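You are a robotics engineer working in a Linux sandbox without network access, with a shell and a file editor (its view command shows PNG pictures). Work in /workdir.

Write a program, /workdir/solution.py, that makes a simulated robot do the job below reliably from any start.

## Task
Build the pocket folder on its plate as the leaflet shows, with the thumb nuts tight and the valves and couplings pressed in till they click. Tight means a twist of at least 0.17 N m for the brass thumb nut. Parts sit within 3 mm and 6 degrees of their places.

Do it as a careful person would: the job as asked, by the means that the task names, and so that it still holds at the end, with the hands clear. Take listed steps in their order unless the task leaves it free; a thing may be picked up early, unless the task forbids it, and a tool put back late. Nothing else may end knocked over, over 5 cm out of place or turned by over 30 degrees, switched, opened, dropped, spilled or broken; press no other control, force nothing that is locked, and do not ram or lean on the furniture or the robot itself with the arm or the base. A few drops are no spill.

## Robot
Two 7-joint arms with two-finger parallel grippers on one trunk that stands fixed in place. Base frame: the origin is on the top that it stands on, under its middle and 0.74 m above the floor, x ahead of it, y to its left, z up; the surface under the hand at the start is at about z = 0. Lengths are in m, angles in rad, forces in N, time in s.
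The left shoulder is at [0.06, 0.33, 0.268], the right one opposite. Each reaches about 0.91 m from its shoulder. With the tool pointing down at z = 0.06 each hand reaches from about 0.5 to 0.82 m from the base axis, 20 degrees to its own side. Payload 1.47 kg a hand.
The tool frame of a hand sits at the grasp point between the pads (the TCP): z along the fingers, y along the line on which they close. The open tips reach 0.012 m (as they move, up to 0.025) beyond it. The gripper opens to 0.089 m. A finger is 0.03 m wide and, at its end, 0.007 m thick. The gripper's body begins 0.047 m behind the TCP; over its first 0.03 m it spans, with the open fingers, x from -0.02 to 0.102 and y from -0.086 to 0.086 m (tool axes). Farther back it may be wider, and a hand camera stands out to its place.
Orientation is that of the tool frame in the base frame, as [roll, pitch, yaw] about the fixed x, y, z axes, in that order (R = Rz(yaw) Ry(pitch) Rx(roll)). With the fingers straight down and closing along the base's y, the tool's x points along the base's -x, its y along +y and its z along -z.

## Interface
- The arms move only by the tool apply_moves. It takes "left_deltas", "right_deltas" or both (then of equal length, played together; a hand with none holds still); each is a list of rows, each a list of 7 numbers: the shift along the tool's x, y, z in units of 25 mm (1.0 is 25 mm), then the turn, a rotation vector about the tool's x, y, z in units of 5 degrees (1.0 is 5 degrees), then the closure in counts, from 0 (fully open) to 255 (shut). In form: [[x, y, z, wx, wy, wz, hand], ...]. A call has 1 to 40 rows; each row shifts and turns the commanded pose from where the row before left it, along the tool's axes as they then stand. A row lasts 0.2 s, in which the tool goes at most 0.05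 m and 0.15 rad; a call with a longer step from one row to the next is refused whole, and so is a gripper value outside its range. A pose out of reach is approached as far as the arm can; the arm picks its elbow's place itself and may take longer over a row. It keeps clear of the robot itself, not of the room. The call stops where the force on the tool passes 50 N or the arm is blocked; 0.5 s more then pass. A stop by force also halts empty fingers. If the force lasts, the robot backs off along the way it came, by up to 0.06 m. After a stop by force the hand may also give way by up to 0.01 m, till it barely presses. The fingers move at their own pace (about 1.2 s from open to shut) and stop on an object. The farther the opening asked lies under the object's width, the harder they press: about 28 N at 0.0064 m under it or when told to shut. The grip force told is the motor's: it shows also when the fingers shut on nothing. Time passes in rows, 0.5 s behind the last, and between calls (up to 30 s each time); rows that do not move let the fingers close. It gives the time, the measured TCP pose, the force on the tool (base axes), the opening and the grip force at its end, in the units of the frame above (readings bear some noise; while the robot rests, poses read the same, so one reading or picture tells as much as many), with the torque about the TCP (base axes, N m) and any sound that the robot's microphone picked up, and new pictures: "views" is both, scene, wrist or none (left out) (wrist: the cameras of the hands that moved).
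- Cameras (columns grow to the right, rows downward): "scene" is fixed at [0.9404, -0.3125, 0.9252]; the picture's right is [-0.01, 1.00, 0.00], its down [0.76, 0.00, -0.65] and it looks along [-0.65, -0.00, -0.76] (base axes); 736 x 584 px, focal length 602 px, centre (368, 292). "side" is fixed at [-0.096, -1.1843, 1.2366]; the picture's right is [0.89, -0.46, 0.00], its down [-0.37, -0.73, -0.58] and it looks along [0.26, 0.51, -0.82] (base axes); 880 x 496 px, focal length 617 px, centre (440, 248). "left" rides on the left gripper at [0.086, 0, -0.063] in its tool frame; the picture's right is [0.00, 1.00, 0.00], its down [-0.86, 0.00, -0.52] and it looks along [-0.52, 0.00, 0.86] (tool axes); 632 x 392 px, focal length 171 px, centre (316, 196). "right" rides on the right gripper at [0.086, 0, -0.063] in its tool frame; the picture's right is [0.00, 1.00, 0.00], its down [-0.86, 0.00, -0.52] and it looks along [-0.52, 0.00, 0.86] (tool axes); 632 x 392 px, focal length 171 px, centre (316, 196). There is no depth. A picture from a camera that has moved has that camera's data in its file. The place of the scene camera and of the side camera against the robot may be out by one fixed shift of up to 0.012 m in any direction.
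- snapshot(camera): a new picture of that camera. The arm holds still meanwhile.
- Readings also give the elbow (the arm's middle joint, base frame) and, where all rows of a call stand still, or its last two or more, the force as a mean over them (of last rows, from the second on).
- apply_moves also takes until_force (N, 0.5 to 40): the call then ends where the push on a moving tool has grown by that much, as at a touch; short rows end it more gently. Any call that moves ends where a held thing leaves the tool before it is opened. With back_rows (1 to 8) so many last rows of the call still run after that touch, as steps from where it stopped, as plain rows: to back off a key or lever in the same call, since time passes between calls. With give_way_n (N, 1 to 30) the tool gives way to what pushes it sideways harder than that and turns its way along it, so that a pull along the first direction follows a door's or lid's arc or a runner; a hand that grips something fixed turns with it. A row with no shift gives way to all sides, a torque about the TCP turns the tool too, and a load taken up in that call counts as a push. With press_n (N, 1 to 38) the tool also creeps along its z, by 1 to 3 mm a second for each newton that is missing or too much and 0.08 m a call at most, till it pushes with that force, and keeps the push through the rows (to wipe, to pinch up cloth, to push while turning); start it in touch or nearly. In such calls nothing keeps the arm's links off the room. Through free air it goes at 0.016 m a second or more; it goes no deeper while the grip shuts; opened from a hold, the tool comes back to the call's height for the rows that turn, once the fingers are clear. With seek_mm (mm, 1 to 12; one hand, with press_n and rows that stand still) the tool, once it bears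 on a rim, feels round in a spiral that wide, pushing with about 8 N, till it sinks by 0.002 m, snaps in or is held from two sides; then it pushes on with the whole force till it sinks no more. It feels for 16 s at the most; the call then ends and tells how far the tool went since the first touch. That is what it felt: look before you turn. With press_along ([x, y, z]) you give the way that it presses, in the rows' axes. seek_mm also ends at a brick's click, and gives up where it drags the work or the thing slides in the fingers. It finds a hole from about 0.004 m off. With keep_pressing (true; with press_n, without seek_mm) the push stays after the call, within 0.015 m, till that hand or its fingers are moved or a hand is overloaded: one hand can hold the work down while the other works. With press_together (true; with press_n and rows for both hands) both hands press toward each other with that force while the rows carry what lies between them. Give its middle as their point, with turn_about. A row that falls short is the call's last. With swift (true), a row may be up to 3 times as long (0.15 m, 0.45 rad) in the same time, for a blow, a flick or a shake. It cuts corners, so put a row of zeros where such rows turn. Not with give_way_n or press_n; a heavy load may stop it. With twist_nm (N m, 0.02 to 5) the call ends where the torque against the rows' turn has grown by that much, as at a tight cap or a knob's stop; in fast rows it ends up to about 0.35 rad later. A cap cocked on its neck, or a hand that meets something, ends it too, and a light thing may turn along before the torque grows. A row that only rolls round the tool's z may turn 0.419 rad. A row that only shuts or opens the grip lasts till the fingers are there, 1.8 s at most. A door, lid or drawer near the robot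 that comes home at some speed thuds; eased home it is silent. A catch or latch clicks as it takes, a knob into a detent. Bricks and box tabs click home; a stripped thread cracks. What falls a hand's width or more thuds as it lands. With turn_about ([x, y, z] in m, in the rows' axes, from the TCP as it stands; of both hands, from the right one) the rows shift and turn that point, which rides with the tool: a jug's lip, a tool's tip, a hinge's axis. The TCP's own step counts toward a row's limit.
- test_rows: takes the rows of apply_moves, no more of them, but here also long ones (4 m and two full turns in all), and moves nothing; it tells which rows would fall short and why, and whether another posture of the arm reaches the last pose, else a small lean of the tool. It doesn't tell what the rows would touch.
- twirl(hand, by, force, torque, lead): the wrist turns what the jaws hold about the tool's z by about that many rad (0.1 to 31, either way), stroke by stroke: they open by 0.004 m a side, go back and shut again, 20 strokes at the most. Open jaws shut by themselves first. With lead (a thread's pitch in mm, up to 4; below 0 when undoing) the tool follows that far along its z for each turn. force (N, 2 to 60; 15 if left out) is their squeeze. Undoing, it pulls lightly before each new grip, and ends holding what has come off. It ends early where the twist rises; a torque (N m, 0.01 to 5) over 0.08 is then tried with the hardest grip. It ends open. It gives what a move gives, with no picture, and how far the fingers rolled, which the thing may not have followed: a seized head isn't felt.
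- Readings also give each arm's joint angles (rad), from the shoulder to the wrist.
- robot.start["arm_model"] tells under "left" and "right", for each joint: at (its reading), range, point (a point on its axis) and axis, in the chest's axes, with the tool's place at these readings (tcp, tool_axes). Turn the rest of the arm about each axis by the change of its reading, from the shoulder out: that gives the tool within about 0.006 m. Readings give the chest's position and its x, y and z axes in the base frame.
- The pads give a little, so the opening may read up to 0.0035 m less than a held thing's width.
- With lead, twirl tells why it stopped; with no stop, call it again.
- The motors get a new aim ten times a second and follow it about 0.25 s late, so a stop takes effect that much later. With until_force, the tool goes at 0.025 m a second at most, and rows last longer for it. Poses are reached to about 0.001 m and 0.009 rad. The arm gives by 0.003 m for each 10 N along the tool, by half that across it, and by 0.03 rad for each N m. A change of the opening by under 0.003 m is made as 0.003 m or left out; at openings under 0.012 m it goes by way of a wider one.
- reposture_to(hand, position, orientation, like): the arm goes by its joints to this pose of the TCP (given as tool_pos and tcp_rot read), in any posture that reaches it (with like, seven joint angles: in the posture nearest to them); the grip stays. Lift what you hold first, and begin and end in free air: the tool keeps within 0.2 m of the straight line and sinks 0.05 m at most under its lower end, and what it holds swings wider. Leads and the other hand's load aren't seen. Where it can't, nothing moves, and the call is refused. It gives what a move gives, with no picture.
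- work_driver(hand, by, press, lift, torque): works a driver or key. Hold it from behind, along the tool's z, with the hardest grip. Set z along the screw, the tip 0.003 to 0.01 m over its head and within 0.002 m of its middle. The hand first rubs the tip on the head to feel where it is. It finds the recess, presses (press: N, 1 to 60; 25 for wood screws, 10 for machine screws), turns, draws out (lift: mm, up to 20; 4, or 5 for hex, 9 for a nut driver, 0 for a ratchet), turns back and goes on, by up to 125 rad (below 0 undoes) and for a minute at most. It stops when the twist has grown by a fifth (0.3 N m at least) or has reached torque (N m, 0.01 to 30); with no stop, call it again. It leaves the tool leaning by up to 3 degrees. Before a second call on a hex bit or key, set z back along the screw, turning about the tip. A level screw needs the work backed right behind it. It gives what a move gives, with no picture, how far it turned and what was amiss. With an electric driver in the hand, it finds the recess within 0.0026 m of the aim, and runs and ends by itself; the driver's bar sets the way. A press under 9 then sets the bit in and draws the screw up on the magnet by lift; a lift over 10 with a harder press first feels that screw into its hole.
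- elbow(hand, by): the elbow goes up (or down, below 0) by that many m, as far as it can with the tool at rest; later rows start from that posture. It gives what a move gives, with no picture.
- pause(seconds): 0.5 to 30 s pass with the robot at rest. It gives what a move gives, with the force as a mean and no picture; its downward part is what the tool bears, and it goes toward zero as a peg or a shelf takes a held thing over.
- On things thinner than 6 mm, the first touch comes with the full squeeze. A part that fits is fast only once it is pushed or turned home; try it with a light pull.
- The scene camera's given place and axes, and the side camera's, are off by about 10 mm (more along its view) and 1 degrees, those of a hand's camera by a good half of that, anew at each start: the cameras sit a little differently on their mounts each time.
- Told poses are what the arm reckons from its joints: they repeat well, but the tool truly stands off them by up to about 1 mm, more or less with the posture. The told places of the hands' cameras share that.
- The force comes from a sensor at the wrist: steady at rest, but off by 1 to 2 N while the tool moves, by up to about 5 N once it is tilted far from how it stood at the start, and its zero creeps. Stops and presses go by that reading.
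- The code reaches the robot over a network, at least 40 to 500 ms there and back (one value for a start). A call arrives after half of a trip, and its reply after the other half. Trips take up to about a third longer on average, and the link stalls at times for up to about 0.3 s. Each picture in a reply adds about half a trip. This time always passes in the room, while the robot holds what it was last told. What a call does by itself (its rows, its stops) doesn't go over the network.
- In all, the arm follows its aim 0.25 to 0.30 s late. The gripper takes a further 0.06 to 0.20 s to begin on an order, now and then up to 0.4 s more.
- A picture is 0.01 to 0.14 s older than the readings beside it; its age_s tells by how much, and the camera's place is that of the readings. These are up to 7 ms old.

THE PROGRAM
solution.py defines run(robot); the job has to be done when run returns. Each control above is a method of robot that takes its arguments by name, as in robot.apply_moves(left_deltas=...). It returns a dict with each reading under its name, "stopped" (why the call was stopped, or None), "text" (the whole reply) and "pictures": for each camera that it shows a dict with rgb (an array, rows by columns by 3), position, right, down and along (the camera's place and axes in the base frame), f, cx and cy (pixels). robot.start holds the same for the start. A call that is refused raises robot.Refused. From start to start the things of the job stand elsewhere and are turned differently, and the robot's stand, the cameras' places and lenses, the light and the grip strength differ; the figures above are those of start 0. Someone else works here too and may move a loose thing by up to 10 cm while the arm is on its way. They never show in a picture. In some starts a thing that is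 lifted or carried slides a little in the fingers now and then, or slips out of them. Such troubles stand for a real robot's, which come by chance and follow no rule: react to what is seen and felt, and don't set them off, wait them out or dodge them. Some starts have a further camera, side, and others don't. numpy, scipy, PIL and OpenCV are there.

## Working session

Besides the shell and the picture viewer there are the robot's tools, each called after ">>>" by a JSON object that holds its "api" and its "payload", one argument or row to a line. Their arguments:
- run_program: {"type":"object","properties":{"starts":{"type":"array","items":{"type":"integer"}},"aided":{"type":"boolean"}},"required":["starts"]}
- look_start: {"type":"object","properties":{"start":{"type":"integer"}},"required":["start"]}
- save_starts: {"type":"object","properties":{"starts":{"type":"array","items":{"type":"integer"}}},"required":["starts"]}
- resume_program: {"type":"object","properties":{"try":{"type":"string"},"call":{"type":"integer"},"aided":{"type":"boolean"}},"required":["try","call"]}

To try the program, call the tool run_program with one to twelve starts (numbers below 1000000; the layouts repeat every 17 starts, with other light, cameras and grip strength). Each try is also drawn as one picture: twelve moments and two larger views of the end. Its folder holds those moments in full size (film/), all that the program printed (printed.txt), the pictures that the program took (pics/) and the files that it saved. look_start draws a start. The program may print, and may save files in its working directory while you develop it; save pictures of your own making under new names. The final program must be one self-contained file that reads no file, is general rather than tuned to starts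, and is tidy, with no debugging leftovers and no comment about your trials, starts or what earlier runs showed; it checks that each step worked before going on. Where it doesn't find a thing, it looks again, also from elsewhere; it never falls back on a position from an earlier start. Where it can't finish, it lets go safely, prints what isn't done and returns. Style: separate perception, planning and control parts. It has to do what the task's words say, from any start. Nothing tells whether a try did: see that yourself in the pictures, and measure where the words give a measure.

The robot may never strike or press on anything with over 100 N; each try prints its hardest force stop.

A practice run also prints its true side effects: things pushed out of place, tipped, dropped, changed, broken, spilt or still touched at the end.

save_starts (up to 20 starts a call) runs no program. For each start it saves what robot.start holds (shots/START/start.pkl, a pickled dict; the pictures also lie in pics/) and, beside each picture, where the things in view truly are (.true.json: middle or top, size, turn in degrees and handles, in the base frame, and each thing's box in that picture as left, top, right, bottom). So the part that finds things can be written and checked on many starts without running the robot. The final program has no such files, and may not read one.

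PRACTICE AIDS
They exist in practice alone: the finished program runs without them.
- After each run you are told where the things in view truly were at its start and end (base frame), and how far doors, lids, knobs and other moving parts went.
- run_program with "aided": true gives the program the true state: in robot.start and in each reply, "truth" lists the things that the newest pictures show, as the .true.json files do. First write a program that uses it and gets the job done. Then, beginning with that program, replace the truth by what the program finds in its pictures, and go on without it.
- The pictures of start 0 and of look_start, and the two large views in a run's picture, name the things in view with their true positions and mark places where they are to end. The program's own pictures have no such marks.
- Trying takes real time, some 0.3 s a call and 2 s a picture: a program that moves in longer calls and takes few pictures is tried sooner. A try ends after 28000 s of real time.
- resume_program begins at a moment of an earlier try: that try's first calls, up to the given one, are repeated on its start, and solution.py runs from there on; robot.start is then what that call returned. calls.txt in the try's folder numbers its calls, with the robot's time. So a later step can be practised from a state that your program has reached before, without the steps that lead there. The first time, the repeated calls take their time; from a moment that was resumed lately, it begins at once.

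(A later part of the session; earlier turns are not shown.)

View /tmp/m.png

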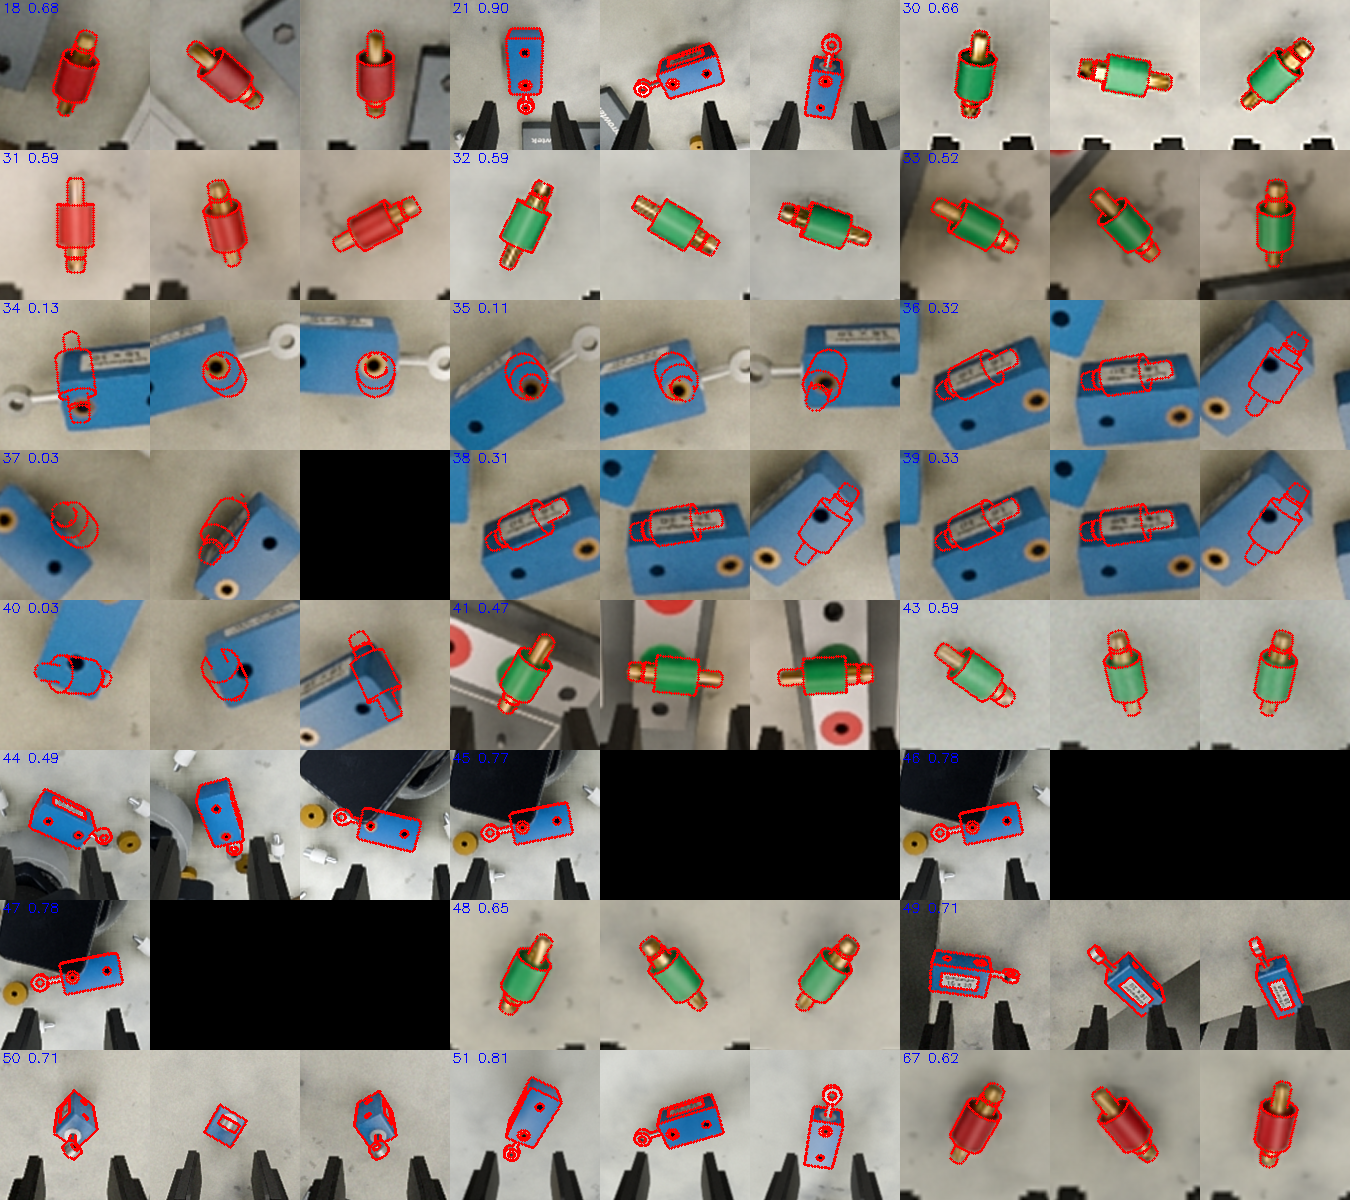

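```bash
cd /workdir; ls; ls bak runs | tail -30; cat solution.py; wc -l src/*.py; cp -r src bak/src12
```

```text
bak
data
dev
pics
runs
shots
solution.py
src
start0
032_start89
032_start90
033_start91
033_start92
033_start93
033_start94
033_start95
033_start96
034_start93
034_start95
035_start95
036_start95
037_start100
037_start101
037_start95
037_start97
037_start98
037_start99
038_start94
038_start95
039_start94
039_start95
040_start102
040_start103
040_start104
040_start105
040_start106
040_start107
040_start108
040_start109
exec(open('/workdir/dev/hooks.py').read())
run=logged(run)
   272 src/a_geometry.py
   368 src/b_models.py
   325 src/c1_views.py
   247 src/c2_things.py
   165 src/c2b_strays.py
   170 src/c3_scene.py
   115 src/d1_robot.py
   187 src/d2_paths.py
   482 src/d3_transfers.py
   208 src/e1_hand.py
   257 src/e2_rig.py
   351 src/f_fitter.py
    41 src/g_job.py
  3188 total
```

```bash
cd /workdir; cat src/c2b_strays.py; cat dev/t59.py
```

```text
ANYHOW = np.array([10 * MM, 10 * MM, 6 * MM, 12 * DEG, 12 * DEG, 20 * DEG])


def slabs_of(floors):
    """The flat bodies of the plate, the rack and the fitted manifold, on which a part may come to lie."""
    return Boxes.joined([floor.boxes[:1] for floor in floors])


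def floor_at(floors, point):
    """The height of the slab or the table under a point."""
    slabs = slabs_of(floors)
    levels = point * (1, 1, 0) + slabs.poses[:, :3, 3] * Z
    return slabs.tops()[slabs.distances(levels).diagonal() == 0].max(initial=0)


def nearby(bodies, kind, spot):
    return [body for body in bodies if body.boxes.distances(spot[None]).min() < 0.06 + kind.shape.radius]


def stray_spots(view, kind, floors, others):
    """Where a view shows something that has a kind's tone or size and is none of the others."""
    grid = TableGrid(2 * MM, 20 * MM)
    colours, known = view.from_above(grid)
    hulls = [carry(body.pose, hull) for body in others for hull in body.shape.hulls[body in floors:]]
    explained = view.covered(hulls, grid.points)
    ground = is_bare(colours) \
        | view.covered([carry(floor.pose, floor.shape.hulls[0]) for floor in floors], grid.points)
    known &= cv2.blur((ground & known).astype(np.float32), (75, 75)) \
        > 0.3 * cv2.blur(known.astype(np.float32), (75, 75))
    spots = [patches(colours, known, grid, tone, explained) for tone in kind.tones]
    if kind is MANIFOLD:
        spots.append(outline_spots(view, kind, grid.points[::2, ::2][(known > explained)[::2, ::2]]))
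    return np.vstack([each[(view.pixel_size(each) < 2.2 * MM) & (view.slant(each) < 56 * DEG)][:10]
                      for each in spots])


def outline_spots(view, kind, points, count=4):
    """The points round which the edges of a long box show best; its colour tells nothing."""
    points = points[(view.pixel_size(points) < 2.2 * MM) & (view.slant(points) < 56 * DEG)].astype(float)
    poses = [planar(0, 0, yaw, -0.015) @ turn(X, 90 * DEG) @ shift((0, 15 * MM, -11 * MM))
             for yaw in np.arange(0, 180, 6) * DEG]
    scores = np.full(len(points), -1.0)
    cells = np.round(points[:, :2] / 0.12) @ (1, 100)
    for cell in np.unique(cells):
        middle = points[cells == cell].mean(0)
        scores[cells == cell] = search(view, kind.shape, shift(middle) @ poses,
                                       points[cells == cell] - middle, 2).max(0)
    spots = []
    while len(spots) < count and scores.max(initial=0) > 0.27:
        spots.append(points[scores.argmax()])
        scores[length(points - spots[-1]) < kind.shape.radius] = -1
    return np.reshape(spots, (-1, 3))


def strays(view, kind, floors, others):
    """Rough guesses, the best first, at things of a kind that may lie anyhow and anywhere."""
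    found = []
    for spot, down in itertools.product(stray_spots(view, kind, floors, others), kind.likely_faces):
        near = nearby(others, kind, spot)
        for pose in guesses(view, kind, spot, down, floor_at(floors, spot), 0.45 * kind.shape.radius)[:2]:
            pose = fit([view], kind.shape, pose, ANYHOW)
            outline = Outline(view, kind.shape, pose, near)
            evidence = (outline.evidence() + outline.weakest_half()) / 2
            if evidence > 0.7 * kind.chance and outline.share > 0.3:
                found.append(Thing(kind, pose, evidence))
    kept = []
    for thing in sorted(found, key=lambda thing: -thing.evidence):
        if all(length(thing.middle - other.middle) > 0.6 * kind.shape.radius for other in kept):
            kept.append(thing)
    return kept


def coloured_share(views, kind, pose, others):
    """How much of the rim of a thing's main body shows in the thing's tone."""
    corners = kind.shape.hulls[kind.shape.boxes.halves.prod(1).argmax()]
    rim = carry(pose, corners + 2 * MM * unit(corners.mean(0) - corners))
    strength, _, least = TONES[kind.tones[0]]
    coloured = []
    for view in views:
        hidden = np.any([~view.shows(rim)] + [other.hides(view.eye, rim) for other in others], 0)
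        coloured.extend(strength(*view.colours_at(rim)[~hidden].T) > least)
    return np.mean(coloured or 0)


def borne_out(views, kind, pose, others):
    """A thing at a pose, with the evidence and the support that the views give it together."""
    outlines = [Outline(view, kind.shape, pose, others) for view in views]
    weights = np.array([outline.weights.sum() + 1e-6 for outline in outlines])
    evidence = np.average([outline.evidence() for outline in outlines], weights=weights)
    if kind in (CYLINDER, NUT, *COUPLINGS):
        evidence += 0.4 * (coloured_share(views, kind, pose, others) - 0.7)
    return Thing(kind, pose, evidence, min(view.pixel_size(place_of(pose)) for view in views),
                 weights.sum() * (evidence - 0.7 * kind.chance))


def is_sunk(shape, pose, floors, depth):
    """Whether a shape would reach so deep into the table or a slab."""
    corners, slabs = carry(pose, shape.corners) + depth * Z, slabs_of(floors)
    cores = Boxes(slabs.poses, slabs.halves - (depth, depth, 0))
    return corners[:, 2].min() < 0 or cores.distances(corners).min() == 0


def meeting_point(eyes, points):
    """The point nearest to the lines from the eyes through the points, or else near the points."""
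    across = [np.eye(3) - 0.99 * np.outer(ray, ray) for ray in unit(np.subtract(points, eyes))]
    return np.linalg.solve(sum(across), sum(a @ point for a, point in zip(across, points)))


def free_guesses(views, kind, spot):
    """Poses of a thing near a spot that is turned in any way, the likeliest first."""
    centred = shift(-kind.shape.middle)
    turnings = np.array([turn(Z, yaw) @ turn_onto(down, -Z) for down in kind.slants()
                         for yaw in yaws_of(kind, down, 10 * DEG)])
    scores, places = 0, []
    for view in views:
        shifts, level = search_steps(view, kind, spot, 8 * MM + 0.25 * kind.shape.radius)
        found = search(view, kind.shape, shift(spot) @ turnings @ centred, shifts, level)
        scores = scores + found.max(1)
        places.append(spot + shifts[found.argmax(1)])
    while scores.max() > 0:
        best = scores.argmax()
        yield shift(meeting_point([view.eye for view in views], [each[best] for each in places])) \
            @ turnings[best] @ centred
        scores[(turnings * turnings[best]).sum((1, 2)) > 2 + 2 * np.cos(16 * DEG)] = -np.inf


def settled(thing, floors):
    """A thing's pose if it lay flat on its lowest face, and on a slab or the table."""
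    face = max(thing.kind.faces, key=lambda face: face @ thing.down)
    pose = shift(thing.middle) @ turn_onto(thing.pose[:3, :3] @ face, -Z) @ shift(-thing.middle) @ thing.pose
    return raised(pose, floor_at(floors, thing.middle) - Body(thing.shape, pose).floor)


def unspun(kind, pose):
    """The same pose of a round thing, spun about its axis till its x points down."""
    return pose @ turn(Z, heading(-pose[2, :2])) if kind.is_round else pose


def examine(views, kind, spot, floors, others):
    """The thing of a kind that views from several sides bear out best near a spot, or None."""
    def refined(pose, freedom=ANYHOW, reaches=(4, 2.5, 1.5), near=nearby(others, kind, spot)):
        return borne_out(views, kind, unspun(kind, fit(views, kind.shape, pose, freedom, reaches=reaches,
                                                       others=near)), near)

    def best(things):
        return sorted((thing for thing in things if not is_sunk(kind.shape, thing.pose, floors, 4 * MM)),
                      key=lambda thing: -thing.support)

    poses = (pose for pose in free_guesses(views, kind, spot) if not is_sunk(kind.shape, pose, floors, 8 * MM))
    rough = best(refined(pose, reaches=(6, 3), near=()) for pose in itertools.islice(poses, 24))
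    poses = [thing.pose for thing in rough[:5]]
    centre = shift(kind.anchor * Z if kind in PLUGS else kind.shape.middle)
    poses += [pose @ centre @ turn(axis, np.pi) @ inverse(centre) for pose in poses[:1] for axis in (X, Y, Z)]
    for thing in best(map(refined, poses))[:1]:
        flat = settled(thing, floors)
        flat = refined(flat, lying_play(kind, flat))
        if flat.support > 0.9 * thing.support:
            thing = flat
        elif thing.floor > floor_at(floors, thing.middle) + 2 * MM:
            thing.evidence -= 0.05
        thing.pose = by_its_marks(views, kind, thing.pose)
        return thing
    return None
exec(open('/workdir/dev/rl.py').read())
E=pickle.load(open('/workdir/data/exams.pkl','rb'))
def load(o):
    V=[View({**p,'rgb':cv2.imdecode(p['rgb'],1)},*a) for p,*a in o['views']]
    sc,_=scene_of(o,o['state']); k=KN[o['kind']]
    return V,sc,k,sc.fixtures+[t for t in sc.certain() if length(t.middle-o['spot'])>0.025]
def tile(v,k,T,size=150):
    c=carry(T,k.shape.middle); p=v.project(c)[0]; s=size/(3.2*k.shape.radius/v.pixel_size(c)); M=np.array([[s,0,size/2-s*(p[0]-0.5)],[0,s,size/2-s*(p[1]-0.5)]])
    im=cv2.warpAffine(v.colours,M,(size,size),flags=cv2.INTER_CUBIC).clip(0,255).astype(np.uint8)
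    for q in Outline(v,k.shape,T).pixels: cv2.circle(im,tuple(map(int,np.round(M@np.r_[q-0.5,1]))),1,(255,0,0),-1)
    return im
def sheet(ims,n=9):
    while len(ims)%n: ims.append(ims[0]*0)
    cv2.imwrite('/tmp/m.png',np.vstack([np.hstack(ims[j:j+n]) for j in range(0,len(ims),n)])[...,::-1])
if __name__=='__main__':
    ims=[]
    for i,o in enumerate(E):
        if not eval(sys.argv[1]): continue
        V,sc,k,others=load(o); t=examine(V,k,o['spot'],sc.floors,others)
        print(i,o['run'][-12:],o['call'],k.name,'was %.2f'%o['e1'],t and 'ev %.2f %s floor %.1f'%(t.evidence,np.round(t.down,2),t.floor/MM))
        if t:
            T=[tile(v,k,t.pose) for v in V]; T+=[T[0]*0]*(3-len(T)); cv2.putText(T[0],'%d %.2f'%(i,t.evidence),(2,12),0,0.45,(0,0,255),1); ims+=T
    sheet(ims)
```

```bash
cd /workdir; cat src/f_fitter.py src/g_job.py
```

```text
class Fitter:
    """Takes parts up and brings them home; checks each step, and starts over where it fails."""

    TRIES = 14
    SEATED = 2.2 * MM
    THREAD, PITCH = 6 * MM, 1 * MM
    TIGHT, FULL_TWIST = 0.19, 0.25
    MOUTH, DETENT = 3.5 * MM, 4.7 * MM
    NUDGE, HELD_PUSH, FULL_PUSH = 9, 24, 41

    def __init__(self, rig):
        self.rig, self.scene, self.planner = rig, rig.scene, rig.planner

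    def fit(self, kind, base, offset):
        """Brings a part of a kind to its seat on a base, and gives it as it sits there."""
        self.planner.dead_ends.clear()
        for _ in range(self.TRIES):
            goals = spins(kind, base.pose @ offset)
            move = self._plan(kind, goals)
            known = [thing for thing in self.scene.certain() if thing is not move.thing]
            try:
                if isinstance(move, Shove):
                    self._shove(move)
                    self.rig.retrieve(kind, known)
                elif move.goals is goals:
                    return self._install(self._take(move), base, goals)
                else:
                    self._lay_down(self._take(move), move.goals)
            except Setback as setback:
                print(f"{kind.name}: {setback}")
                lost = self.clear_hands() or setback
                if isinstance(lost, Lost):
                    self.rig.retrieve(kind, known, lost.guess)
                elif move.thing in self.scene.loose and not move.thing.lies_as_usual:
                    self.rig.retrieve(kind, known, move.thing)
                else:
                    self.rig.look_round()
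        raise Hopeless(f"a {kind.name} could not be fitted")

    def _plan(self, kind, goals):
        """The next move; where there is none, it looks for more parts, each time more closely."""
        rig, scene = self.rig, self.scene
        rig.search([kind], rig.last_spot, enough=len(scene.at_hand(kind)))
        for height in (0.24, 0.19, None, None):
            move = self.planner.next_move(scene.sure(kind), goals, rig.postures)
            if move:
                return move
            self.planner.failures.clear()
            scene.forget_seen()
            if len(scene.sure(kind)) == scene.wanted(kind):
                for thing in scene.sure(kind):
                    rig.retrieve(kind, [other for other in scene.certain() if other is not thing], thing)
            elif height:
                rig.search([kind], rig.last_spot, height=height, enough=len(scene.sure(kind)) + 1)
            else:
                rig.retrieve(kind, scene.certain(), radius=0.4)
        raise Hopeless(f"no {kind.name} was found that can be taken")

    def _go_to(self, thing, station):
        """Brings a hand to the hover over a loose thing, and takes a last look at that."""
        hand = self.rig.use(station.side)
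        hand.set_opening(station.approach.opening)
        self.rig.last_spot = thing.middle
        self.rig.arrive(hand, [station])
        if not self.scene.confirm(self.rig.view(hand), thing):
            raise (Setback if thing.lies_as_usual else Lost)("it doesn't lie where it was seen")
        return hand

    def _shove(self, shove):
        """Pushes a thing gently along with the shut fingertips."""
        thing, seen, station = shove.thing, shove.thing.middle, shove.station
        hand = self._go_to(thing, station)
        if length(thing.middle - seen) > 3 * MM:
            raise Setback("it lies otherwise than it seemed")
        self.planner.note_failure(hand.side, station.low)
        hand.reach(station.approach.pose, until_force=hand.TOUCH)
        self.scene.forget(thing)
        hand.touch(shift(shove.way) @ station.approach.pose)
        hand.move(shift(HOVER * Z - 0.1 * shove.way) @ hand.aim)
        self.rig.lift(hand)
        self.rig.last_spot = seen + shove.way

    def _take(self, transfer):
        """Picks a thing up, and gives the hand that holds it."""
        thing, grip, station = transfer.thing, transfer.grip, transfer.station
        hand = self._go_to(thing, station)
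        approach = approach_to_take(thing, grip, self.scene.obstacles(but=thing))
        if not approach or distance_between(approach.pose, station.approach.pose) > 0.015:
            if not approach:
                self.planner.note_failure(hand.side, station.low)
            raise Setback("it lies otherwise than it seemed")
        hover = shift(approach.back) @ approach.pose
        hand.set_opening(approach.opening)
        try:
            hand.reach(hover)
            hand.reach(approach.pose, until_force=hand.TOUCH + 2)
            hand.grasp(thing.kind, grip, approach.pose)
        except Setback as setback:
            self.planner.note_failure(hand.side, station.low, for_good=isinstance(setback, Barred))
            hand.set_opening(approach.opening)
            hand.move(hover)
            raise
        self.scene.loose.remove(thing)
        hand.reach(hover)
        self.rig.lift(hand)
        return hand

    def _bring(self, hand, goals, leeways=(0,)):
        """Carries the held thing to a hover over one of the goals, and gives that goal."""
        for leeway in leeways:
            stations = self.planner.placings(hand.side, hand.held, hand.held_width,
                                             [raised(goal, leeway) for goal in goals], hand.joints)
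            if stations:
                return raised(self.rig.arrive(hand, stations).approach.pose @ hand.held.pose, -leeway)
        raise Setback("it can't be brought to its place as it is held")

    def _line_up(self, hand, goal, base=None):
        """Measures the held thing and its base anew, and holds it just over its goal."""
        view, held = self.rig.view(hand), hand.held
        evidence, pose = measure_in_hand(view, held)
        if evidence > 0.7 * held.kind.chance:
            held.pose, swung = pose, angle_between(pose[:3, 2], held.pose[:3, 2])
            if swung > 45 * DEG:
                raise Setback("it is held the wrong way round")
        if base in self.scene.fitted:
            others = self.scene.bodies(but=base) + [Body(held.shape, hand.load_pose)]
            pose = measure_seated(view, base, others)
            goal, base.pose = pose @ inverse(base.pose) @ goal, pose
        grip = Grip(0, inverse(held.pose), hand.held_width)
        started = raised(goal, self.DETENT if held.kind in PLUGS else 0)
        if base and not approaches_to_leave(held.kind, grip, [started], self.scene.obstacles(), -MM):
            raise Setback("it has slid too far in the fingers")
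        hand.reach(hand.pose_for(raised(goal, held.kind.entry + 5 * MM if base else 0.015)))
        return goal

    @staticmethod
    def _lower(hand, goal):
        """Lowers the held thing till it touches, and tells how high over its goal it stands."""
        hand.touch(raised(hand.aim, goal[2, 3] - (hand.aim @ hand.held.pose)[2, 3] - 2.5 * MM))
        return hand.load_pose[2, 3] - goal[2, 3]

    def _leave(self, hand):
        hand.let_go(hand.held_width + RELEASE)
        hand.move(raised(hand.aim, HOVER))

    def _lay_down(self, hand, goals):
        kind = hand.held.kind
        goal = self._line_up(hand, self._bring(hand, goals, (0, DROP, 2 * DROP, 3 * DROP)))
        self._lower(hand, goal)
        left = Thing(kind, unspun(kind, goal))
        thing = Thing(kind, settled(left, self.scene.floors))
        self.scene.adopt(thing)
        self._leave(hand)
        shows = left.lies_as_usual and self.scene.confirm(self.rig.view(hand), thing)
        self.rig.lift(hand, max(TRAVEL_HEIGHT, thing.top + 0.02))
        if not shows:
            raise Lost("it has been laid down and must be looked at anew", thing)

    def _install(self, hand, base, goals):
        kind = hand.held.kind
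        goal = self._bring(hand, goals)
        for attempt in range(2 if kind in PLUGS else 3):
            goal = self._line_up(hand, goal, base)
            if self._find_hole(hand, goal) if kind in PLUGS else self._find_pins(hand, goal, attempt):
                break
            hand.move(hand.pose_for(raised(goal, hand.load_pose[2, 3] - goal[2, 3] + 3 * MM)))
            hand.reach(hand.pose_for(raised(goal, kind.entry + 0.02)))
        else:
            raise Setback("it doesn't go into its place")
        thing = Thing(kind, goal)
        if kind in PLUGS:
            self._plug_in(hand, thing)
        else:
            self._leave(hand)
            self._verify(hand, Thing(kind, raised(goal, self.THREAD)) if kind is NUT else thing)
            self.scene.fitted.append(thing)
        return thing

    def _find_pins(self, hand, goal, attempt):
        """Brings the held thing down onto its pins; tells whether it went there."""
        kind = hand.held.kind
        home = self.SEATED + (self.THREAD if kind is NUT else 0)
        height = self._lower(hand, goal)
        for _ in range(2):
            if home < height < kind.entry + 3 * MM:
                hand.feel_round((3 + attempt) * MM)
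                height = self._lower(hand, goal)
        return height < home

    def _find_hole(self, hand, goal):
        """Tries the held plug at its hole and close round it; tells whether its stem went in."""
        entry = hand.held.kind.entry
        ring = circle(1.6 * MM, corners=6)[[3, 0, 2, 4, 1, 5]]
        for x, y in np.vstack([(0, 0), ring, 2 * ring[:2]]):
            hand.reach(hand.pose_for(shift((x, y, entry + 4 * MM)) @ goal))
            if self._lower(hand, goal) > entry + 3 * MM:
                return False
            if hand.load_pose[2, 3] - goal[2, 3] > entry - self.MOUTH:
                hand.push(self.NUDGE, hand.pose_for(raised(goal, self.DETENT))[2, 3])
            if hand.load_pose[2, 3] - goal[2, 3] < entry - self.MOUTH:
                return True
        return False

    def _plug_in(self, hand, plug):
        """Pushes a plug home as it is held, or where the grip is too weak for that, from above."""
        start = hand.pose
        try:
            clicked = hand.push(self.HELD_PUSH, hand.pose_for(raised(plug.pose, -MM))[2, 3])
        except Lost:
            clicked = False
        if hand.held and not clicked and length(place_of(hand.pose - start)[:2]) > 2.2 * MM:
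            raise Setback("it gives way sideways instead of going in")
        self.scene.fitted.append(plug)
        self._leave(hand)
        self.rig.lift(hand)
        used = []
        for _ in range(0 if clicked else 5):
            try:
                if self._press_home(plug, used):
                    return
            except Lost:
                self.scene.fitted.remove(plug)
                raise
            except Setback as setback:
                print(f"{plug.kind.name}: {setback}")
        if not clicked:
            raise Hopeless(f"a {plug.kind.name} stands in its hole but doesn't click")

    def _press_home(self, plug, used):
        """Takes a plug that stands in its hole by the neck and pushes; tells whether it is home.

        The fingers set it straight as they shut, so they come from another side each time.
        """
        kind, opening = plug.kind, 32 * MM
        height = kind.shoulder + tip_reach(kind.neck) - tip_reach(opening)
        self.rig.lift(self.rig.hands[self.rig.active])
        stations = self.planner.overheads(plug, height, opening, self.rig.postures)
        if not stations:
            raise Hopeless(f"no hand can press the {kind.name} in")
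        stations.sort(key=lambda station: station.cost + 3 * sum(
            (station.approach.pose[:3, 1] @ axis) ** 2 for axis in used[-1:]))
        hand = self.rig.use(stations[0].side)
        hand.set_opening(opening)
        home = self.rig.arrive(hand, [each for each in stations if each.side == hand.side]).approach.pose
        used.append(home[:3, 1])
        try:
            for height in (self.DETENT + 2 * MM, kind.entry):
                hand.set_opening(opening)
                hand.reach(raised(home, height), until_force=hand.TOUCH)
                if hand.shut_on(kind.neck) < kind.neck + 2 * MM:
                    break
            if hand.opening < kind.neck - 4 * MM:
                raise Lost("it doesn't stand in its hole")
            if hand.opening < kind.neck - 0.9 * MM and kind in COUPLINGS:
                hand.hold(kind, inverse(home) @ end_over_end(kind, plug.pose))
                raise Lost("it stands upside down")
            clicked = hand.push(self.FULL_PUSH, home[2, 3] - 1.5 * MM)
            return clicked or -MM < hand.pose[2, 3] - home[2, 3] < 2.2 * MM
        finally:
            if not hand.held:
                hand.set_opening(opening)
            hand.move(raised(home, HOVER))

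    def _verify(self, hand, thing):
        """Makes sure with a picture, or with a second one from above, that a thing sits in place."""
        rivals = [raised(thing.pose, height) for height in (5 * MM, thing.kind.entry)]
        rivals.append(thing.pose @ turn(Z, np.pi))
        view = self.rig.view(hand)
        self.rig.lift(hand)
        if not stands_at(view, thing, self.scene.bodies(), rivals):
            view = self.rig.look_at(thing.middle, 0.16)
            if view and not stands_at(view, thing, self.scene.bodies(), rivals):
                raise Lost("it doesn't show in its place", thing)

    def tighten(self, nut):
        """Screws down a nut that sits on its stud."""
        top = self.THREAD
        for _ in range(4):
            try:
                options = self.planner.turnings(nut, self.rig.postures)
                if not options:
                    raise Hopeless("no hand can turn the nut")
                station, roll = options[0]
                hand = self.rig.use(station.side)
                hand.set_opening(station.approach.opening)
                self.rig.arrive(hand, [station])
                top = self._turn_till_tight(hand, station.approach, roll, top)
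                hand.move(raised(hand.aim, HOVER))
                return self._verify(hand, nut)
            except Setback as setback:
                print(f"thumb nut: {setback}")
                self.planner.note_failure(station.side, station.low, for_good=True)
                self.clear_hands()
        raise Hopeless("a thumb nut could not be tightened")

    def _turn_till_tight(self, hand, approach, roll, top):
        """Turns stroke by stroke, following the thread down, till the twist has risen twice.

        A weak grip slips round the tight nut before the full twist ends the stroke.
        """
        def pose(angle, height):
            return raised(approach.pose, height) @ turn(Z, angle)

        hand.reach(pose(0, top), until_force=hand.TOUCH + 2)
        stops, fall = 0, self.PITCH * roll / np.pi
        for _ in range(int(2 * self.THREAD / fall)):
            hand.roll(pose(-roll, top))
            if distance_between(hand.pose, pose(-roll, top)) > 1.5 * MM:
                hand.reach(pose(-roll, top))
            idle = hand.torque[2]
            hand.squeeze(NUT_WIDTH)
            top = max(top - fall, 0)
            ran_on = hand.roll(pose(roll, top), twist_nm=self.FULL_TWIST)
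            stops = 0 if ran_on and hand.torque[2] - idle < self.TIGHT else stops + 1
            hand.set_opening(approach.opening)
            if stops == 2:
                return top
        raise Setback("it doesn't come up tight")

    def clear_hands(self):
        """Lays down what is held and lifts the hands clear; gives the loss if that goes wrong."""
        self.rig.last_spot = place_of(self.rig.hands[self.rig.active].pose)
        for hand in self.rig.hands.values():
            try:
                self.rig.lift(hand)
                if hand.held:
                    self._put_away(hand)
            except Lost as lost:
                print(lost)
                self.rig.last_spot = place_of(hand.pose)
                self.clear_hands()
                return lost
        return None

    def _put_away(self, hand):
        """Lays the held thing in the open, as usual if it can; else it is set down where it is."""
        kind = hand.held.kind
        for down in [kind.down] + kind.ends + kind.likely_faces + leanings(Thing(kind, hand.load_pose)):
            for places in self.planner.resting_places(kind, down):
                try:
                    return self._lay_down(hand, [place @ rest for place in places for rest in kind.rests(down)])
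                except Lost:
                    raise
                except Setback:
                    self.rig.lift(hand)
        hand.touch(raised(hand.aim, -Body(kind.shape, hand.load_pose).floor))
        guess = Thing(kind, hand.load_pose)
        self._leave(hand)
        raise Lost(f"the {kind.name} had to be set down where it was", guess)


# =============================================================================
# The job
# =============================================================================

# A step names the part, its seat, and the earlier step whose part bears that seat.
Step = namedtuple("Step", "name kind seat base", defaults=[None])

STEPS = [Step("the template", TEMPLATE, TEMPLATE_SEAT)]
STEPS += [Step(f"bar {i + 1}", kind, BAR_SEATS[i])
          for kind, i in ((LONG_BAR, 0), (LONG_BAR, 3), (SHORT_BAR, 1), (SHORT_BAR, 2))]
STEPS += [Step(f"cylinder {i + 1}", CYLINDER, seat) for i, seat in enumerate(CYLINDER_SEATS)]
STEPS += [Step(f"thumb nut {i + 1}", NUT, seat @ NUT_SEAT) for i, seat in enumerate(CYLINDER_SEATS)]
STEPS += [Step(f"valve {i + 1}", VALVE, VALVE_SEAT, f"cylinder {i + 1}") for i in range(4)]
STEPS += [Step("the manifold", MANIFOLD, MANIFOLD_SEAT),
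          Step("the red coupling", RED_COUPLING, RED_SEAT, "the manifold"),
          Step("the green coupling", GREEN_COUPLING, GREEN_SEAT, "the manifold")]


def run(robot):
    rig = Rig(robot)
    fitter, done = Fitter(rig), {}
    try:
        rig.find_fixtures()
        rig.search(KINDS, rig.scene.plate.middle)
        for step in STEPS:
            thing = fitter.fit(step.kind, done.get(step.base, rig.scene.plate), step.seat)
            if step.kind is NUT:
                fitter.tighten(thing)
            done[step.name] = thing
    except (Setback, Hopeless) as trouble:
        print(f"Stopped: {trouble}.")
    try:
        fitter.clear_hands()
        for hand in rig.hands.values():
            rig.park(hand)
    except Setback as setback:
        print(f"The arms stay where they are: {setback}.")
    missing = [step.name for step in STEPS if step.name not in done]
    print(f"Not done: {', '.join(missing)}." if missing else "The folder is built.")
```

```bash
cd /workdir; cat src/e2_rig.py src/c3_scene.py
```

```text
class Rig:
    """Both arms among the things: travels, looks, and keeps the scene up to date."""

    LOOKING_TILTS, CLOSE_TILTS = np.array([31, 10, 50]) * DEG, np.array([-10, 0]) * DEG

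    def __init__(self, robot):
        self.robot, readings = robot, dict(robot.start)
        self.hands = {side: Hand(robot, side, readings) for side in SIDES}
        self.scene = Scene([hand.arm.shoulder for hand in self.hands.values()])
        self.planner = Planner(self.scene, {side: hand.arm for side, hand in self.hands.items()},
                               self.postures)
        self.active, self.last_spot = "left", np.array([0.3, 0, 0])

    @property
    def postures(self):
        return {side: hand.joints for side, hand in self.hands.items()}

    def travel(self, hand, goals):
        """Goes by the joints to the first of the postures to which a way is found."""
        space = self.planner.space(hand.side, hand.opening, self.scene.obstacles(),
                                   hand.held and hand.held.boxes, self.postures[OTHER[hand.side]])
        self._back_away(hand, space)
        for (patience, steps_back), (index, goal) in itertools.product(((40, 0), (150, 12), (1500, 12)),
                                                                       enumerate(goals[:4])):
            for variant in range(2 if patience < 1000 else 3):
                path = PathPlanner(space, hand.joints, goal).plan(patience, variant, hand.trail[:steps_back])
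                if path and self._follow(hand, path):
                    return index
        for goal in goals[:4]:
            self.planner.note_failure(hand.side, goal)
        raise Setback(f"the {hand.side} arm found no way")

    def _back_away(self, hand, space):
        """Draws a hand back from the other arm where it is too close to it for travelling."""
        for _ in range(3):
            room = space.arm_room(hand.joints)[0]
            goal = shift(0.03 * self.planner.away_from_other(hand.side, hand.aim)) @ hand.aim
            if room < 0 and room < space.arm_room(hand.joints, shy=0)[0] \
                    and space.tool_room(goal)[0] > PathPlanner.TOOL_MARGIN:
                hand.move(goal)

    def _follow(self, hand, path, splits=3):
        """Goes through the postures, by halves where a step is refused; tells whether it got there."""
        for joints in path:
            try:
                if hand.go_by_joints(joints)["stopped"]:
                    raise Setback(f"the {hand.side} arm was stopped on its way")
            except self.robot.Refused:
                near = distance_between(hand.pose, hand.arm.tool(joints)[0]) < 8 * MM
                halves = [(hand.joints + joints) / 2, joints]
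                if not (near or splits and self._follow(hand, halves, splits - 1)):
                    return False
            if not hand.arm.alike(hand.joints, joints):
                return False
        return True

    def lift(self, hand, height=TRAVEL_HEIGHT):
        """Rises straight up till the gripper and its load are so high over the table."""
        boxes = Boxes.joined([gripper(hand.opening).boxes] + ([hand.held.boxes] if hand.held else []))
        missing = height - boxes.at(hand.pose).floors().min()
        if missing > 5 * MM:
            hand.move(raised(hand.aim, missing))

    def arrive(self, hand, stations):
        """Brings a hand to the hover of the first station to which a way is found."""
        station = stations[self.travel(hand, [station.joints for station in stations])]
        try:
            hand.reach(shift(station.approach.back) @ station.approach.pose)
        except Setback as setback:
            self.planner.note_failure(hand.side, station.low, for_good=isinstance(setback, Barred))
            raise
        return station

    def park(self, hand):
        parked = self.planner.parked[hand.side]
        if not hand.arm.alike(hand.joints, parked):
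            self.travel(hand, [parked])

    def use(self, side):
        """Gives a hand, with the other one out of its way."""
        self.park(self.hands[OTHER[side]])
        self.active = side
        return self.hands[side]

    def view(self, hand):
        other = self.hands[OTHER[hand.side]]
        own = arm_balls(hand.arm, hand.joints)[np.flatnonzero(BALL_LINK < 5)]
        balls = np.vstack([MAST_BALLS, own, arm_balls(other.arm, other.joints)])
        return View(hand.picture(), hand.pose, hand.opening, balls, hand.correction)

    def look(self, side, spot, distance, yaws=ALL_YAWS, tilts=LOOKING_TILTS, overhead=False):
        """A view of a spot from about that far, or None where the arm can't get there."""
        hand = self.hands[side]
        goals = self.planner.lookouts(side, hand.opening, hand.mount, np.asarray(spot, float),
                                      distance, hand.joints, yaws, tilts, overhead)
        try:
            if goals:
                self.travel(self.use(side), goals)
                hand.move(hand.aim)
                return self.view(hand)
        except Setback as setback:
            print(f"no view: {setback}")
        return None

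    def look_at(self, spot, distance, **options):
        """A view of a spot with whichever hand can take it, or None."""
        side = self.planner.nearer_side(spot + 0.05 * SIDES[self.active] * Y)
        for side, farther in itertools.product((side, OTHER[side]), (1, 1.25)):
            view = self.look(side, spot, distance * farther, **options)
            if view:
                return view
        return None

    def look_round(self):
        view = self.look_at(self.last_spot * (1, 1, 0), 0.2)
        if view:
            self.scene.observe(view)

    def inspect(self, thing):
        """Looks at a thing from as close by as the fingers allow; at a plug till its ends can be told."""
        across = heading(thing.pose[:3, 2]) + np.array([90, 270, 70, 110, 250, 290]) * DEG
        for yaws in (across, across + 45 * DEG, across + 90 * DEG) if thing.kind in PLUGS else (ALL_YAWS,):
            view = self.look_at(thing.middle, 0.115, yaws=yaws, tilts=self.CLOSE_TILTS, overhead=True) \
                or self.look_at(thing.middle, 0.19, yaws=yaws)
            if view:
                self.scene.observe(view)
            if thing.inspected or thing not in self.scene.loose:
                break
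        thing.inspected = True
        if not self.scene.is_sure(thing):
            self.scene.forget(thing)

    def find_fixtures(self):
        """Finds the plate and the leaflet from high up, and calibrates both cameras on the plate."""
        for hand in self.hands.values():
            self.lift(hand, 0.36)
        self.planner.parked = self.postures
        plate, view = self._locate_plate()
        self.scene.plate = Body(PLATE, plate)
        self.planner.choose_parking()
        side = self.planner.nearer_side(place_of(plate))
        leaflet = self._locate_leaflet(side, plate, view)
        self.scene.leaflet = Body(LEAFLET, leaflet @ shift((-0.02, 0, 0)))
        self.planner.floor = PARTS_HEIGHT
        views = self._calibrate(side, plate_is_known=False)
        leaflet = self.scene.plate.pose @ inverse(plate) @ leaflet
        self.scene.leaflet.pose = refine_leaflet(views, leaflet)
        views += self._calibrate(OTHER[side], plate_is_known=True)
        for view in views:
            self.scene.observe(view)

    def _locate_plate(self):
        ahead = np.array([0, -30, 30, -60, 60]) * DEG
        for x, y in ((0.38, 0.15), (0.38, -0.15), (0.33, 0.42), (0.33, -0.42), (0.5, 0), (0.25, 0)):
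            view = self.look("left" if y >= 0 else "right", (x, y, 0), 0.48, ahead)
            evidence, plate = find_plate(view) if view else (0, None)
            if evidence > 0.6:
                return plate, view
        raise Setback("the plate was not found")

    def _locate_leaflet(self, side, plate, view):
        ahead = heading(plate[:3, 0]) + np.array([0, -30, 30, -60, 60]) * DEG
        for x, y in ((0.08, 0), (0.08, 0.1), (0.08, -0.1), (0, 0)):
            evidence, leaflet = find_leaflet([view], plate) if view else (0, None)
            if evidence > 0.7 and Outline(view, LEAFLET, leaflet).share > 0.6:
                return leaflet
            view = self.look(side, carry(plate, (x, y, 0)), 0.48, ahead)
        raise Setback("the leaflet was not found")

    def _calibrate(self, side, plate_is_known):
        hand, plate, views = self.hands[side], self.scene.plate, []
        first = heading(hand.pose[:3, 0])
        for k, (distance, tilt) in enumerate(((0.27, 31), (0.2, 5), (0.25, 31), (0.19, 15), (0.24, 40),
                                              (0.3, 20), (0.22, 20), (0.26, 5))):
            yaws = first + (72 * k + 36 * (k > 4) + np.array([0, -20, 20])) * DEG
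            view = self.look(side, plate.middle, distance, yaws, np.array([tilt, 20]) * DEG)
            views += [view] if view else []
            if len(views) >= 4 and k >= 4:
                hand.correction, pose = calibrate(views, plate.pose, plate_is_known)
                if np.mean([Outline(view, PLATE, pose).evidence() for view in views]) > 0.6:
                    plate.pose = plate.pose if plate_is_known else pose
                    return views
        raise Setback(f"the {side} camera could not be calibrated on the plate")

    def search(self, kinds, centre, radius=0.63, height=0.24, enough=np.inf):
        """Looks over the unseen table round a centre till enough things of each kind are found."""
        scene = self.scene
        for _ in range(45):
            lacking = [kind for kind in kinds if len(scene.sure(kind)) < min(scene.wanted(kind), enough)]
            if not lacking:
                return True
            doubtful = [thing for kind in lacking for thing in scene.at_hand(kind)
                        if not scene.is_sure(thing)]
            complete = all(len(scene.at_hand(kind)) >= min(scene.wanted(kind), enough)
                           for kind in lacking)
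            spot = None if doubtful and complete \
                else scene.next_spot(centre, radius, SIDES[self.active])
            if spot is not None:
                view = self.look_at(spot, height)
                if view:
                    scene.observe(view)
            elif doubtful:
                here = place_of(self.hands[self.active].pose)
                self.inspect(min(doubtful, key=lambda thing: length(thing.middle - here)))
            else:
                break
        return False

    def retrieve(self, kind, known, guess=None, radius=0.2):
        """Looks farther and farther round the last spot for a part that is none of the known ones."""
        scene, tried, best = self.scene, [], None
        self.planner.floor = STRAY_HEIGHT
        scene.forget(guess)
        for guess in itertools.chain([guess] if guess else [], self._stray_guesses(kind, known, radius)):
            if all(length(guess.middle - middle) > 0.4 * kind.shape.radius for middle in tried):
                tried.append(guess.middle)
                thing = self._examine(guess, scene.fixtures + known)
                best = max(filter(None, (best, thing)), key=lambda each: each.evidence, default=None)
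                if len(tried) > 15 or (best and best.evidence > kind.proof):
                    break
        self.planner.floor = PARTS_HEIGHT
        if best and best.evidence > 0.85 * kind.proof:
            scene.adopt(best)

    def _stray_guesses(self, kind, known, radius):
        """Looks here and there, and yields what might be the part: the best guesses first."""
        scene, spot, poor = self.scene, self.last_spot * (1, 1, 0), []
        scene.forget_seen()
        for count in range(1, 25):
            view = spot is not None and self.look_at(spot, 0.21)
            if view:
                scene.observe(view)
                known[:] = [thing for thing in known if thing in scene.loose]
                yield from [thing for thing in scene.loose if thing.kind is kind and thing not in known]
                guesses = [guess for guess in strays(view, kind, scene.floors, scene.fixtures + known)
                           if scene.is_open_table(guess.middle)]
                good = [guess for guess in guesses[:2] if guess.evidence > 0.45]
                poor += guesses[len(good):]
                yield from good
            if count % 4 == 1:
                poor.sort(key=lambda guess: length(guess.middle - self.last_spot) / 3 - guess.evidence)
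                yield from poor[:2]
                del poor[:2]
            spot = scene.next_spot(self.last_spot, radius * (1 + count / 12), SIDES[self.active])

    def _examine(self, guess, others):
        """Looks at a guessed thing from three sides; gives the thing that fits the views best, or None."""
        first = heading(self.hands[self.active].pose[:3, 0])
        self.scene.suspects = [guess]
        views = [self.look_at(guess.middle, 0.17, tilts=np.array([0, 10, 25]) * DEG,
                              yaws=first + (side + np.array([0, -25, 25, -50, 50])) * DEG)
                 for side in (0, 120, 240)]
        self.scene.suspects = []
        views = [view for view in views if view]
        return examine(views, guess.kind, guess.middle, self.scene.floors, others) if views else None


class Scene:
    """What is known of the table: the fixtures, the loose parts and the fitted ones."""

    SURE = 6
    HALF_TABLE = (0.42, 0.68)

    def __init__(self, feet):
        self.feet = [Body(FOOT, planar(x, y, 0)) for x, y, _ in feet]
        self.feet.append(Body(MAST_FOOT, np.eye(4)))
        self.plate = self.leaflet = None
        self.loose, self.fitted, self.suspects = [], [], []
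        self.ground = [place_of(foot.pose)[:2] for foot in self.feet]
        self.grid = TableGrid(0.04, 0.007)
        self.unseen = np.ones(self.grid.points.shape[:2], bool)

    @property
    def fixtures(self):
        return self.feet + [body for body in (self.plate, self.leaflet) if body] + self.fitted

    @property
    def floors(self):
        return [self.plate] + self.sure(RACK) + [thing for thing in self.fitted if thing.kind is MANIFOLD]

    def bodies(self, but=None):
        return [body for body in self.fixtures + self.loose if body is not but]

    def obstacles(self, but=None):
        room = [Body(SURROUNDINGS, self.plate.pose)] if self.plate else []
        return Boxes.joined([body.boxes for body in self.bodies(but) + self.suspects + room])

    def wanted(self, kind):
        return kind.count - sum(thing.kind is kind for thing in self.fitted)

    def at_hand(self, kind):
        """The loose things of a kind that are best borne out, no more than there can be."""
        things = [thing for thing in self.loose if thing.kind is kind]
        return sorted(things, key=lambda thing: -thing.support)[:self.wanted(kind)]

    def is_sure(self, thing):
        """Whether a thing is borne out well; a plug must have been seen from close by."""
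        if thing.kind in PLUGS:
            return thing.inspected and thing.support > 5 * self.SURE
        return thing.support > self.SURE

    def sure(self, kind):
        return [thing for thing in self.at_hand(kind) if self.is_sure(thing)]

    def certain(self):
        return [thing for kind in KINDS for thing in self.at_hand(kind) if thing.support > self.SURE]

    def forget(self, thing):
        self.loose = [other for other in self.loose if other is not thing]

    def adopt(self, thing):
        """Takes in a thing that is known for certain, in place of what seemed to lie there."""
        core = lambda body: carry(body.pose, body.kind.core)
        self.loose = [other for other in self.loose if thing.boxes.distances(core(other)).min() > 0
                      and other.boxes.distances(core(thing)).min() > 0] + [thing]
        thing.inspected, thing.support = True, max(thing.support, 10 * self.SURE)

    def observe(self, view, around=None, reach=0.16):
        """Brings the loose things up to date with a view, or with its part round a point."""
        low, high = (TableGrid.LOW, TableGrid.HIGH) if around is None \
            else (around[:2] - reach, around[:2] + reach)
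        amiss = [thing for thing in self.loose if not thing.lies_as_usual]
        found = detect(view, self.fixtures + amiss, low, high)
        for old in list(self.loose):
            if old in amiss or not ((old.middle[:2] > low).all() and (old.middle[:2] < high).all()):
                continue
            new = next((new for new in found if new.kind is old.kind
                        and length(new.anchor - old.anchor) < 15 * MM), None)
            if new:
                found.remove(new)
                self._merge(old, new)
            else:
                self._check(view, old)
        for new in found:
            rivals = [old for old in self.loose
                      if covers(view.eye, old, new) or covers(view.eye, new, old)]
            if all(new.support > old.support for old in rivals):
                self.loose = [old for old in self.loose if old not in rivals] + [new]
        solid = Boxes.joined([thing.boxes for thing in self.loose if thing.support > 10 * self.SURE])
        self.loose = [thing for thing in self.loose if thing.support > 5 * self.SURE
                      or thing.boxes.gaps(solid, MM).min() > -MM]
        self.ground += [thing.middle[:2] for thing in self.loose if thing.support > 3 * self.SURE]
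        if around is None:
            self._note_seen(view)

    def confirm(self, view, thing):
        """Measures a thing anew in a close view; tells whether it shows where it should."""
        self.observe(view, thing.middle)
        if thing not in self.loose:
            return False
        evidence, pose = best_fit(view, thing.shape, [thing.pose], others=self.bodies(but=thing),
                                  freedom=lying_play(thing.kind, thing.pose))
        if evidence < thing.kind.chance * (1 if thing.lies_as_usual else 0.75):
            self.forget(thing)
            return False
        thing.pose = by_its_marks([view], thing.kind, pose)
        thing.pixel = min(thing.pixel, view.pixel_size(thing.middle))
        return True

    @staticmethod
    def _merge(old, new):
        moved = length(new.anchor - old.anchor) > 3 * new.pixel + 2 * MM
        sharper = new.pixel < 1.2 * old.pixel if new.inspected == old.inspected else new.inspected
        if sharper or (moved and new.support > 2 * Scene.SURE):
            old.pose, old.evidence, old.pixel = new.pose, new.evidence, new.pixel
            old.inspected = new.inspected or (old.inspected and not moved)
        old.support += new.support

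    def _check(self, view, old):
        """Looks whether a thing is still there, and forgets it if it plainly isn't."""
        others = self.bodies(but=old)
        outline = Outline(view, old.shape, old.pose, others)
        pixel = view.pixel_size(old.middle)
        if outline.share < 0.7 or pixel > max(1.6 * MM, old.pixel) \
                or view.slant(old.middle) > 52 * DEG:
            return
        new = recognise(view, old.kind, [old.pose], old.kind.tones, others)
        if new:
            self._merge(old, new)
        elif outline.evidence() < 0.4 * old.kind.chance and pixel < max(1.2 * old.pixel, 1.25 * MM) \
                or pixel < 0.6 * old.pixel:
            self.loose.remove(old)
        else:
            old.support = old.support / 2 - 2
            if old.support < 0:
                self.loose.remove(old)

    def is_open_table(self, point):
        """Whether a point lies within the arms' reach and clear of the robot's own feet."""
        gaps = Boxes.joined([foot.boxes for foot in self.feet]).distances(point[None])
        return gaps.min() > 0.015 and min(length(point - foot.middle) for foot in self.feet) < 0.72

    def forget_seen(self):
        self.unseen[:] = True

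    def _note_seen(self, view):
        points = self.grid.points.reshape(-1, 3).astype(float)
        seen = view.shows(points) & (view.pixel_size(points) < 1.8 * MM) \
            & (view.slant(points) < 52 * DEG)
        for body in self.feet + [self.leaflet]:
            seen &= ~body.hides(view.eye, points)
        self.unseen &= ~seen.reshape(self.unseen.shape)

    def next_spot(self, centre, radius, side_sign):
        """Where most of the table round a centre is still unseen, or None."""
        points = self.grid.points
        away = length(points[..., :2] - centre[:2])
        behind = carry(inverse(self.leaflet.pose), points)
        on_table = (np.abs(carry(inverse(self.plate.pose), points))[..., :2] < self.HALF_TABLE).all(-1)
        likely = on_table * np.exp(-(away / radius) ** 2) \
            * ((behind[..., 0] < 0) | (np.abs(behind[..., 1]) > 0.22))
        gain = ndimage.gaussian_filter(likely * self.unseen, 2.5, mode="constant") * self.unseen
        if gain.max() < 0.02:
            return None
        gain[points[..., 1] * side_sign < -0.1] *= 0.3
        spot = points.reshape(-1, 3)[gain.argmax()].astype(float)
        self.unseen &= length(points - spot) > 0.09
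        return spot

    def free_spots(self, but=None):
        """Places on the table with the free room round each."""
        points = self.grid.points.reshape(-1, 3).astype(float)
        ground = np.vstack(self.ground + [carry(self.plate.pose, PLATE.corners)[:, :2]])
        points = points[Delaunay(ground).find_simplex(points[:, :2]) >= 0]
        return points * (1, 1, 0), self.obstacles(but).distances(points).min(0)
```

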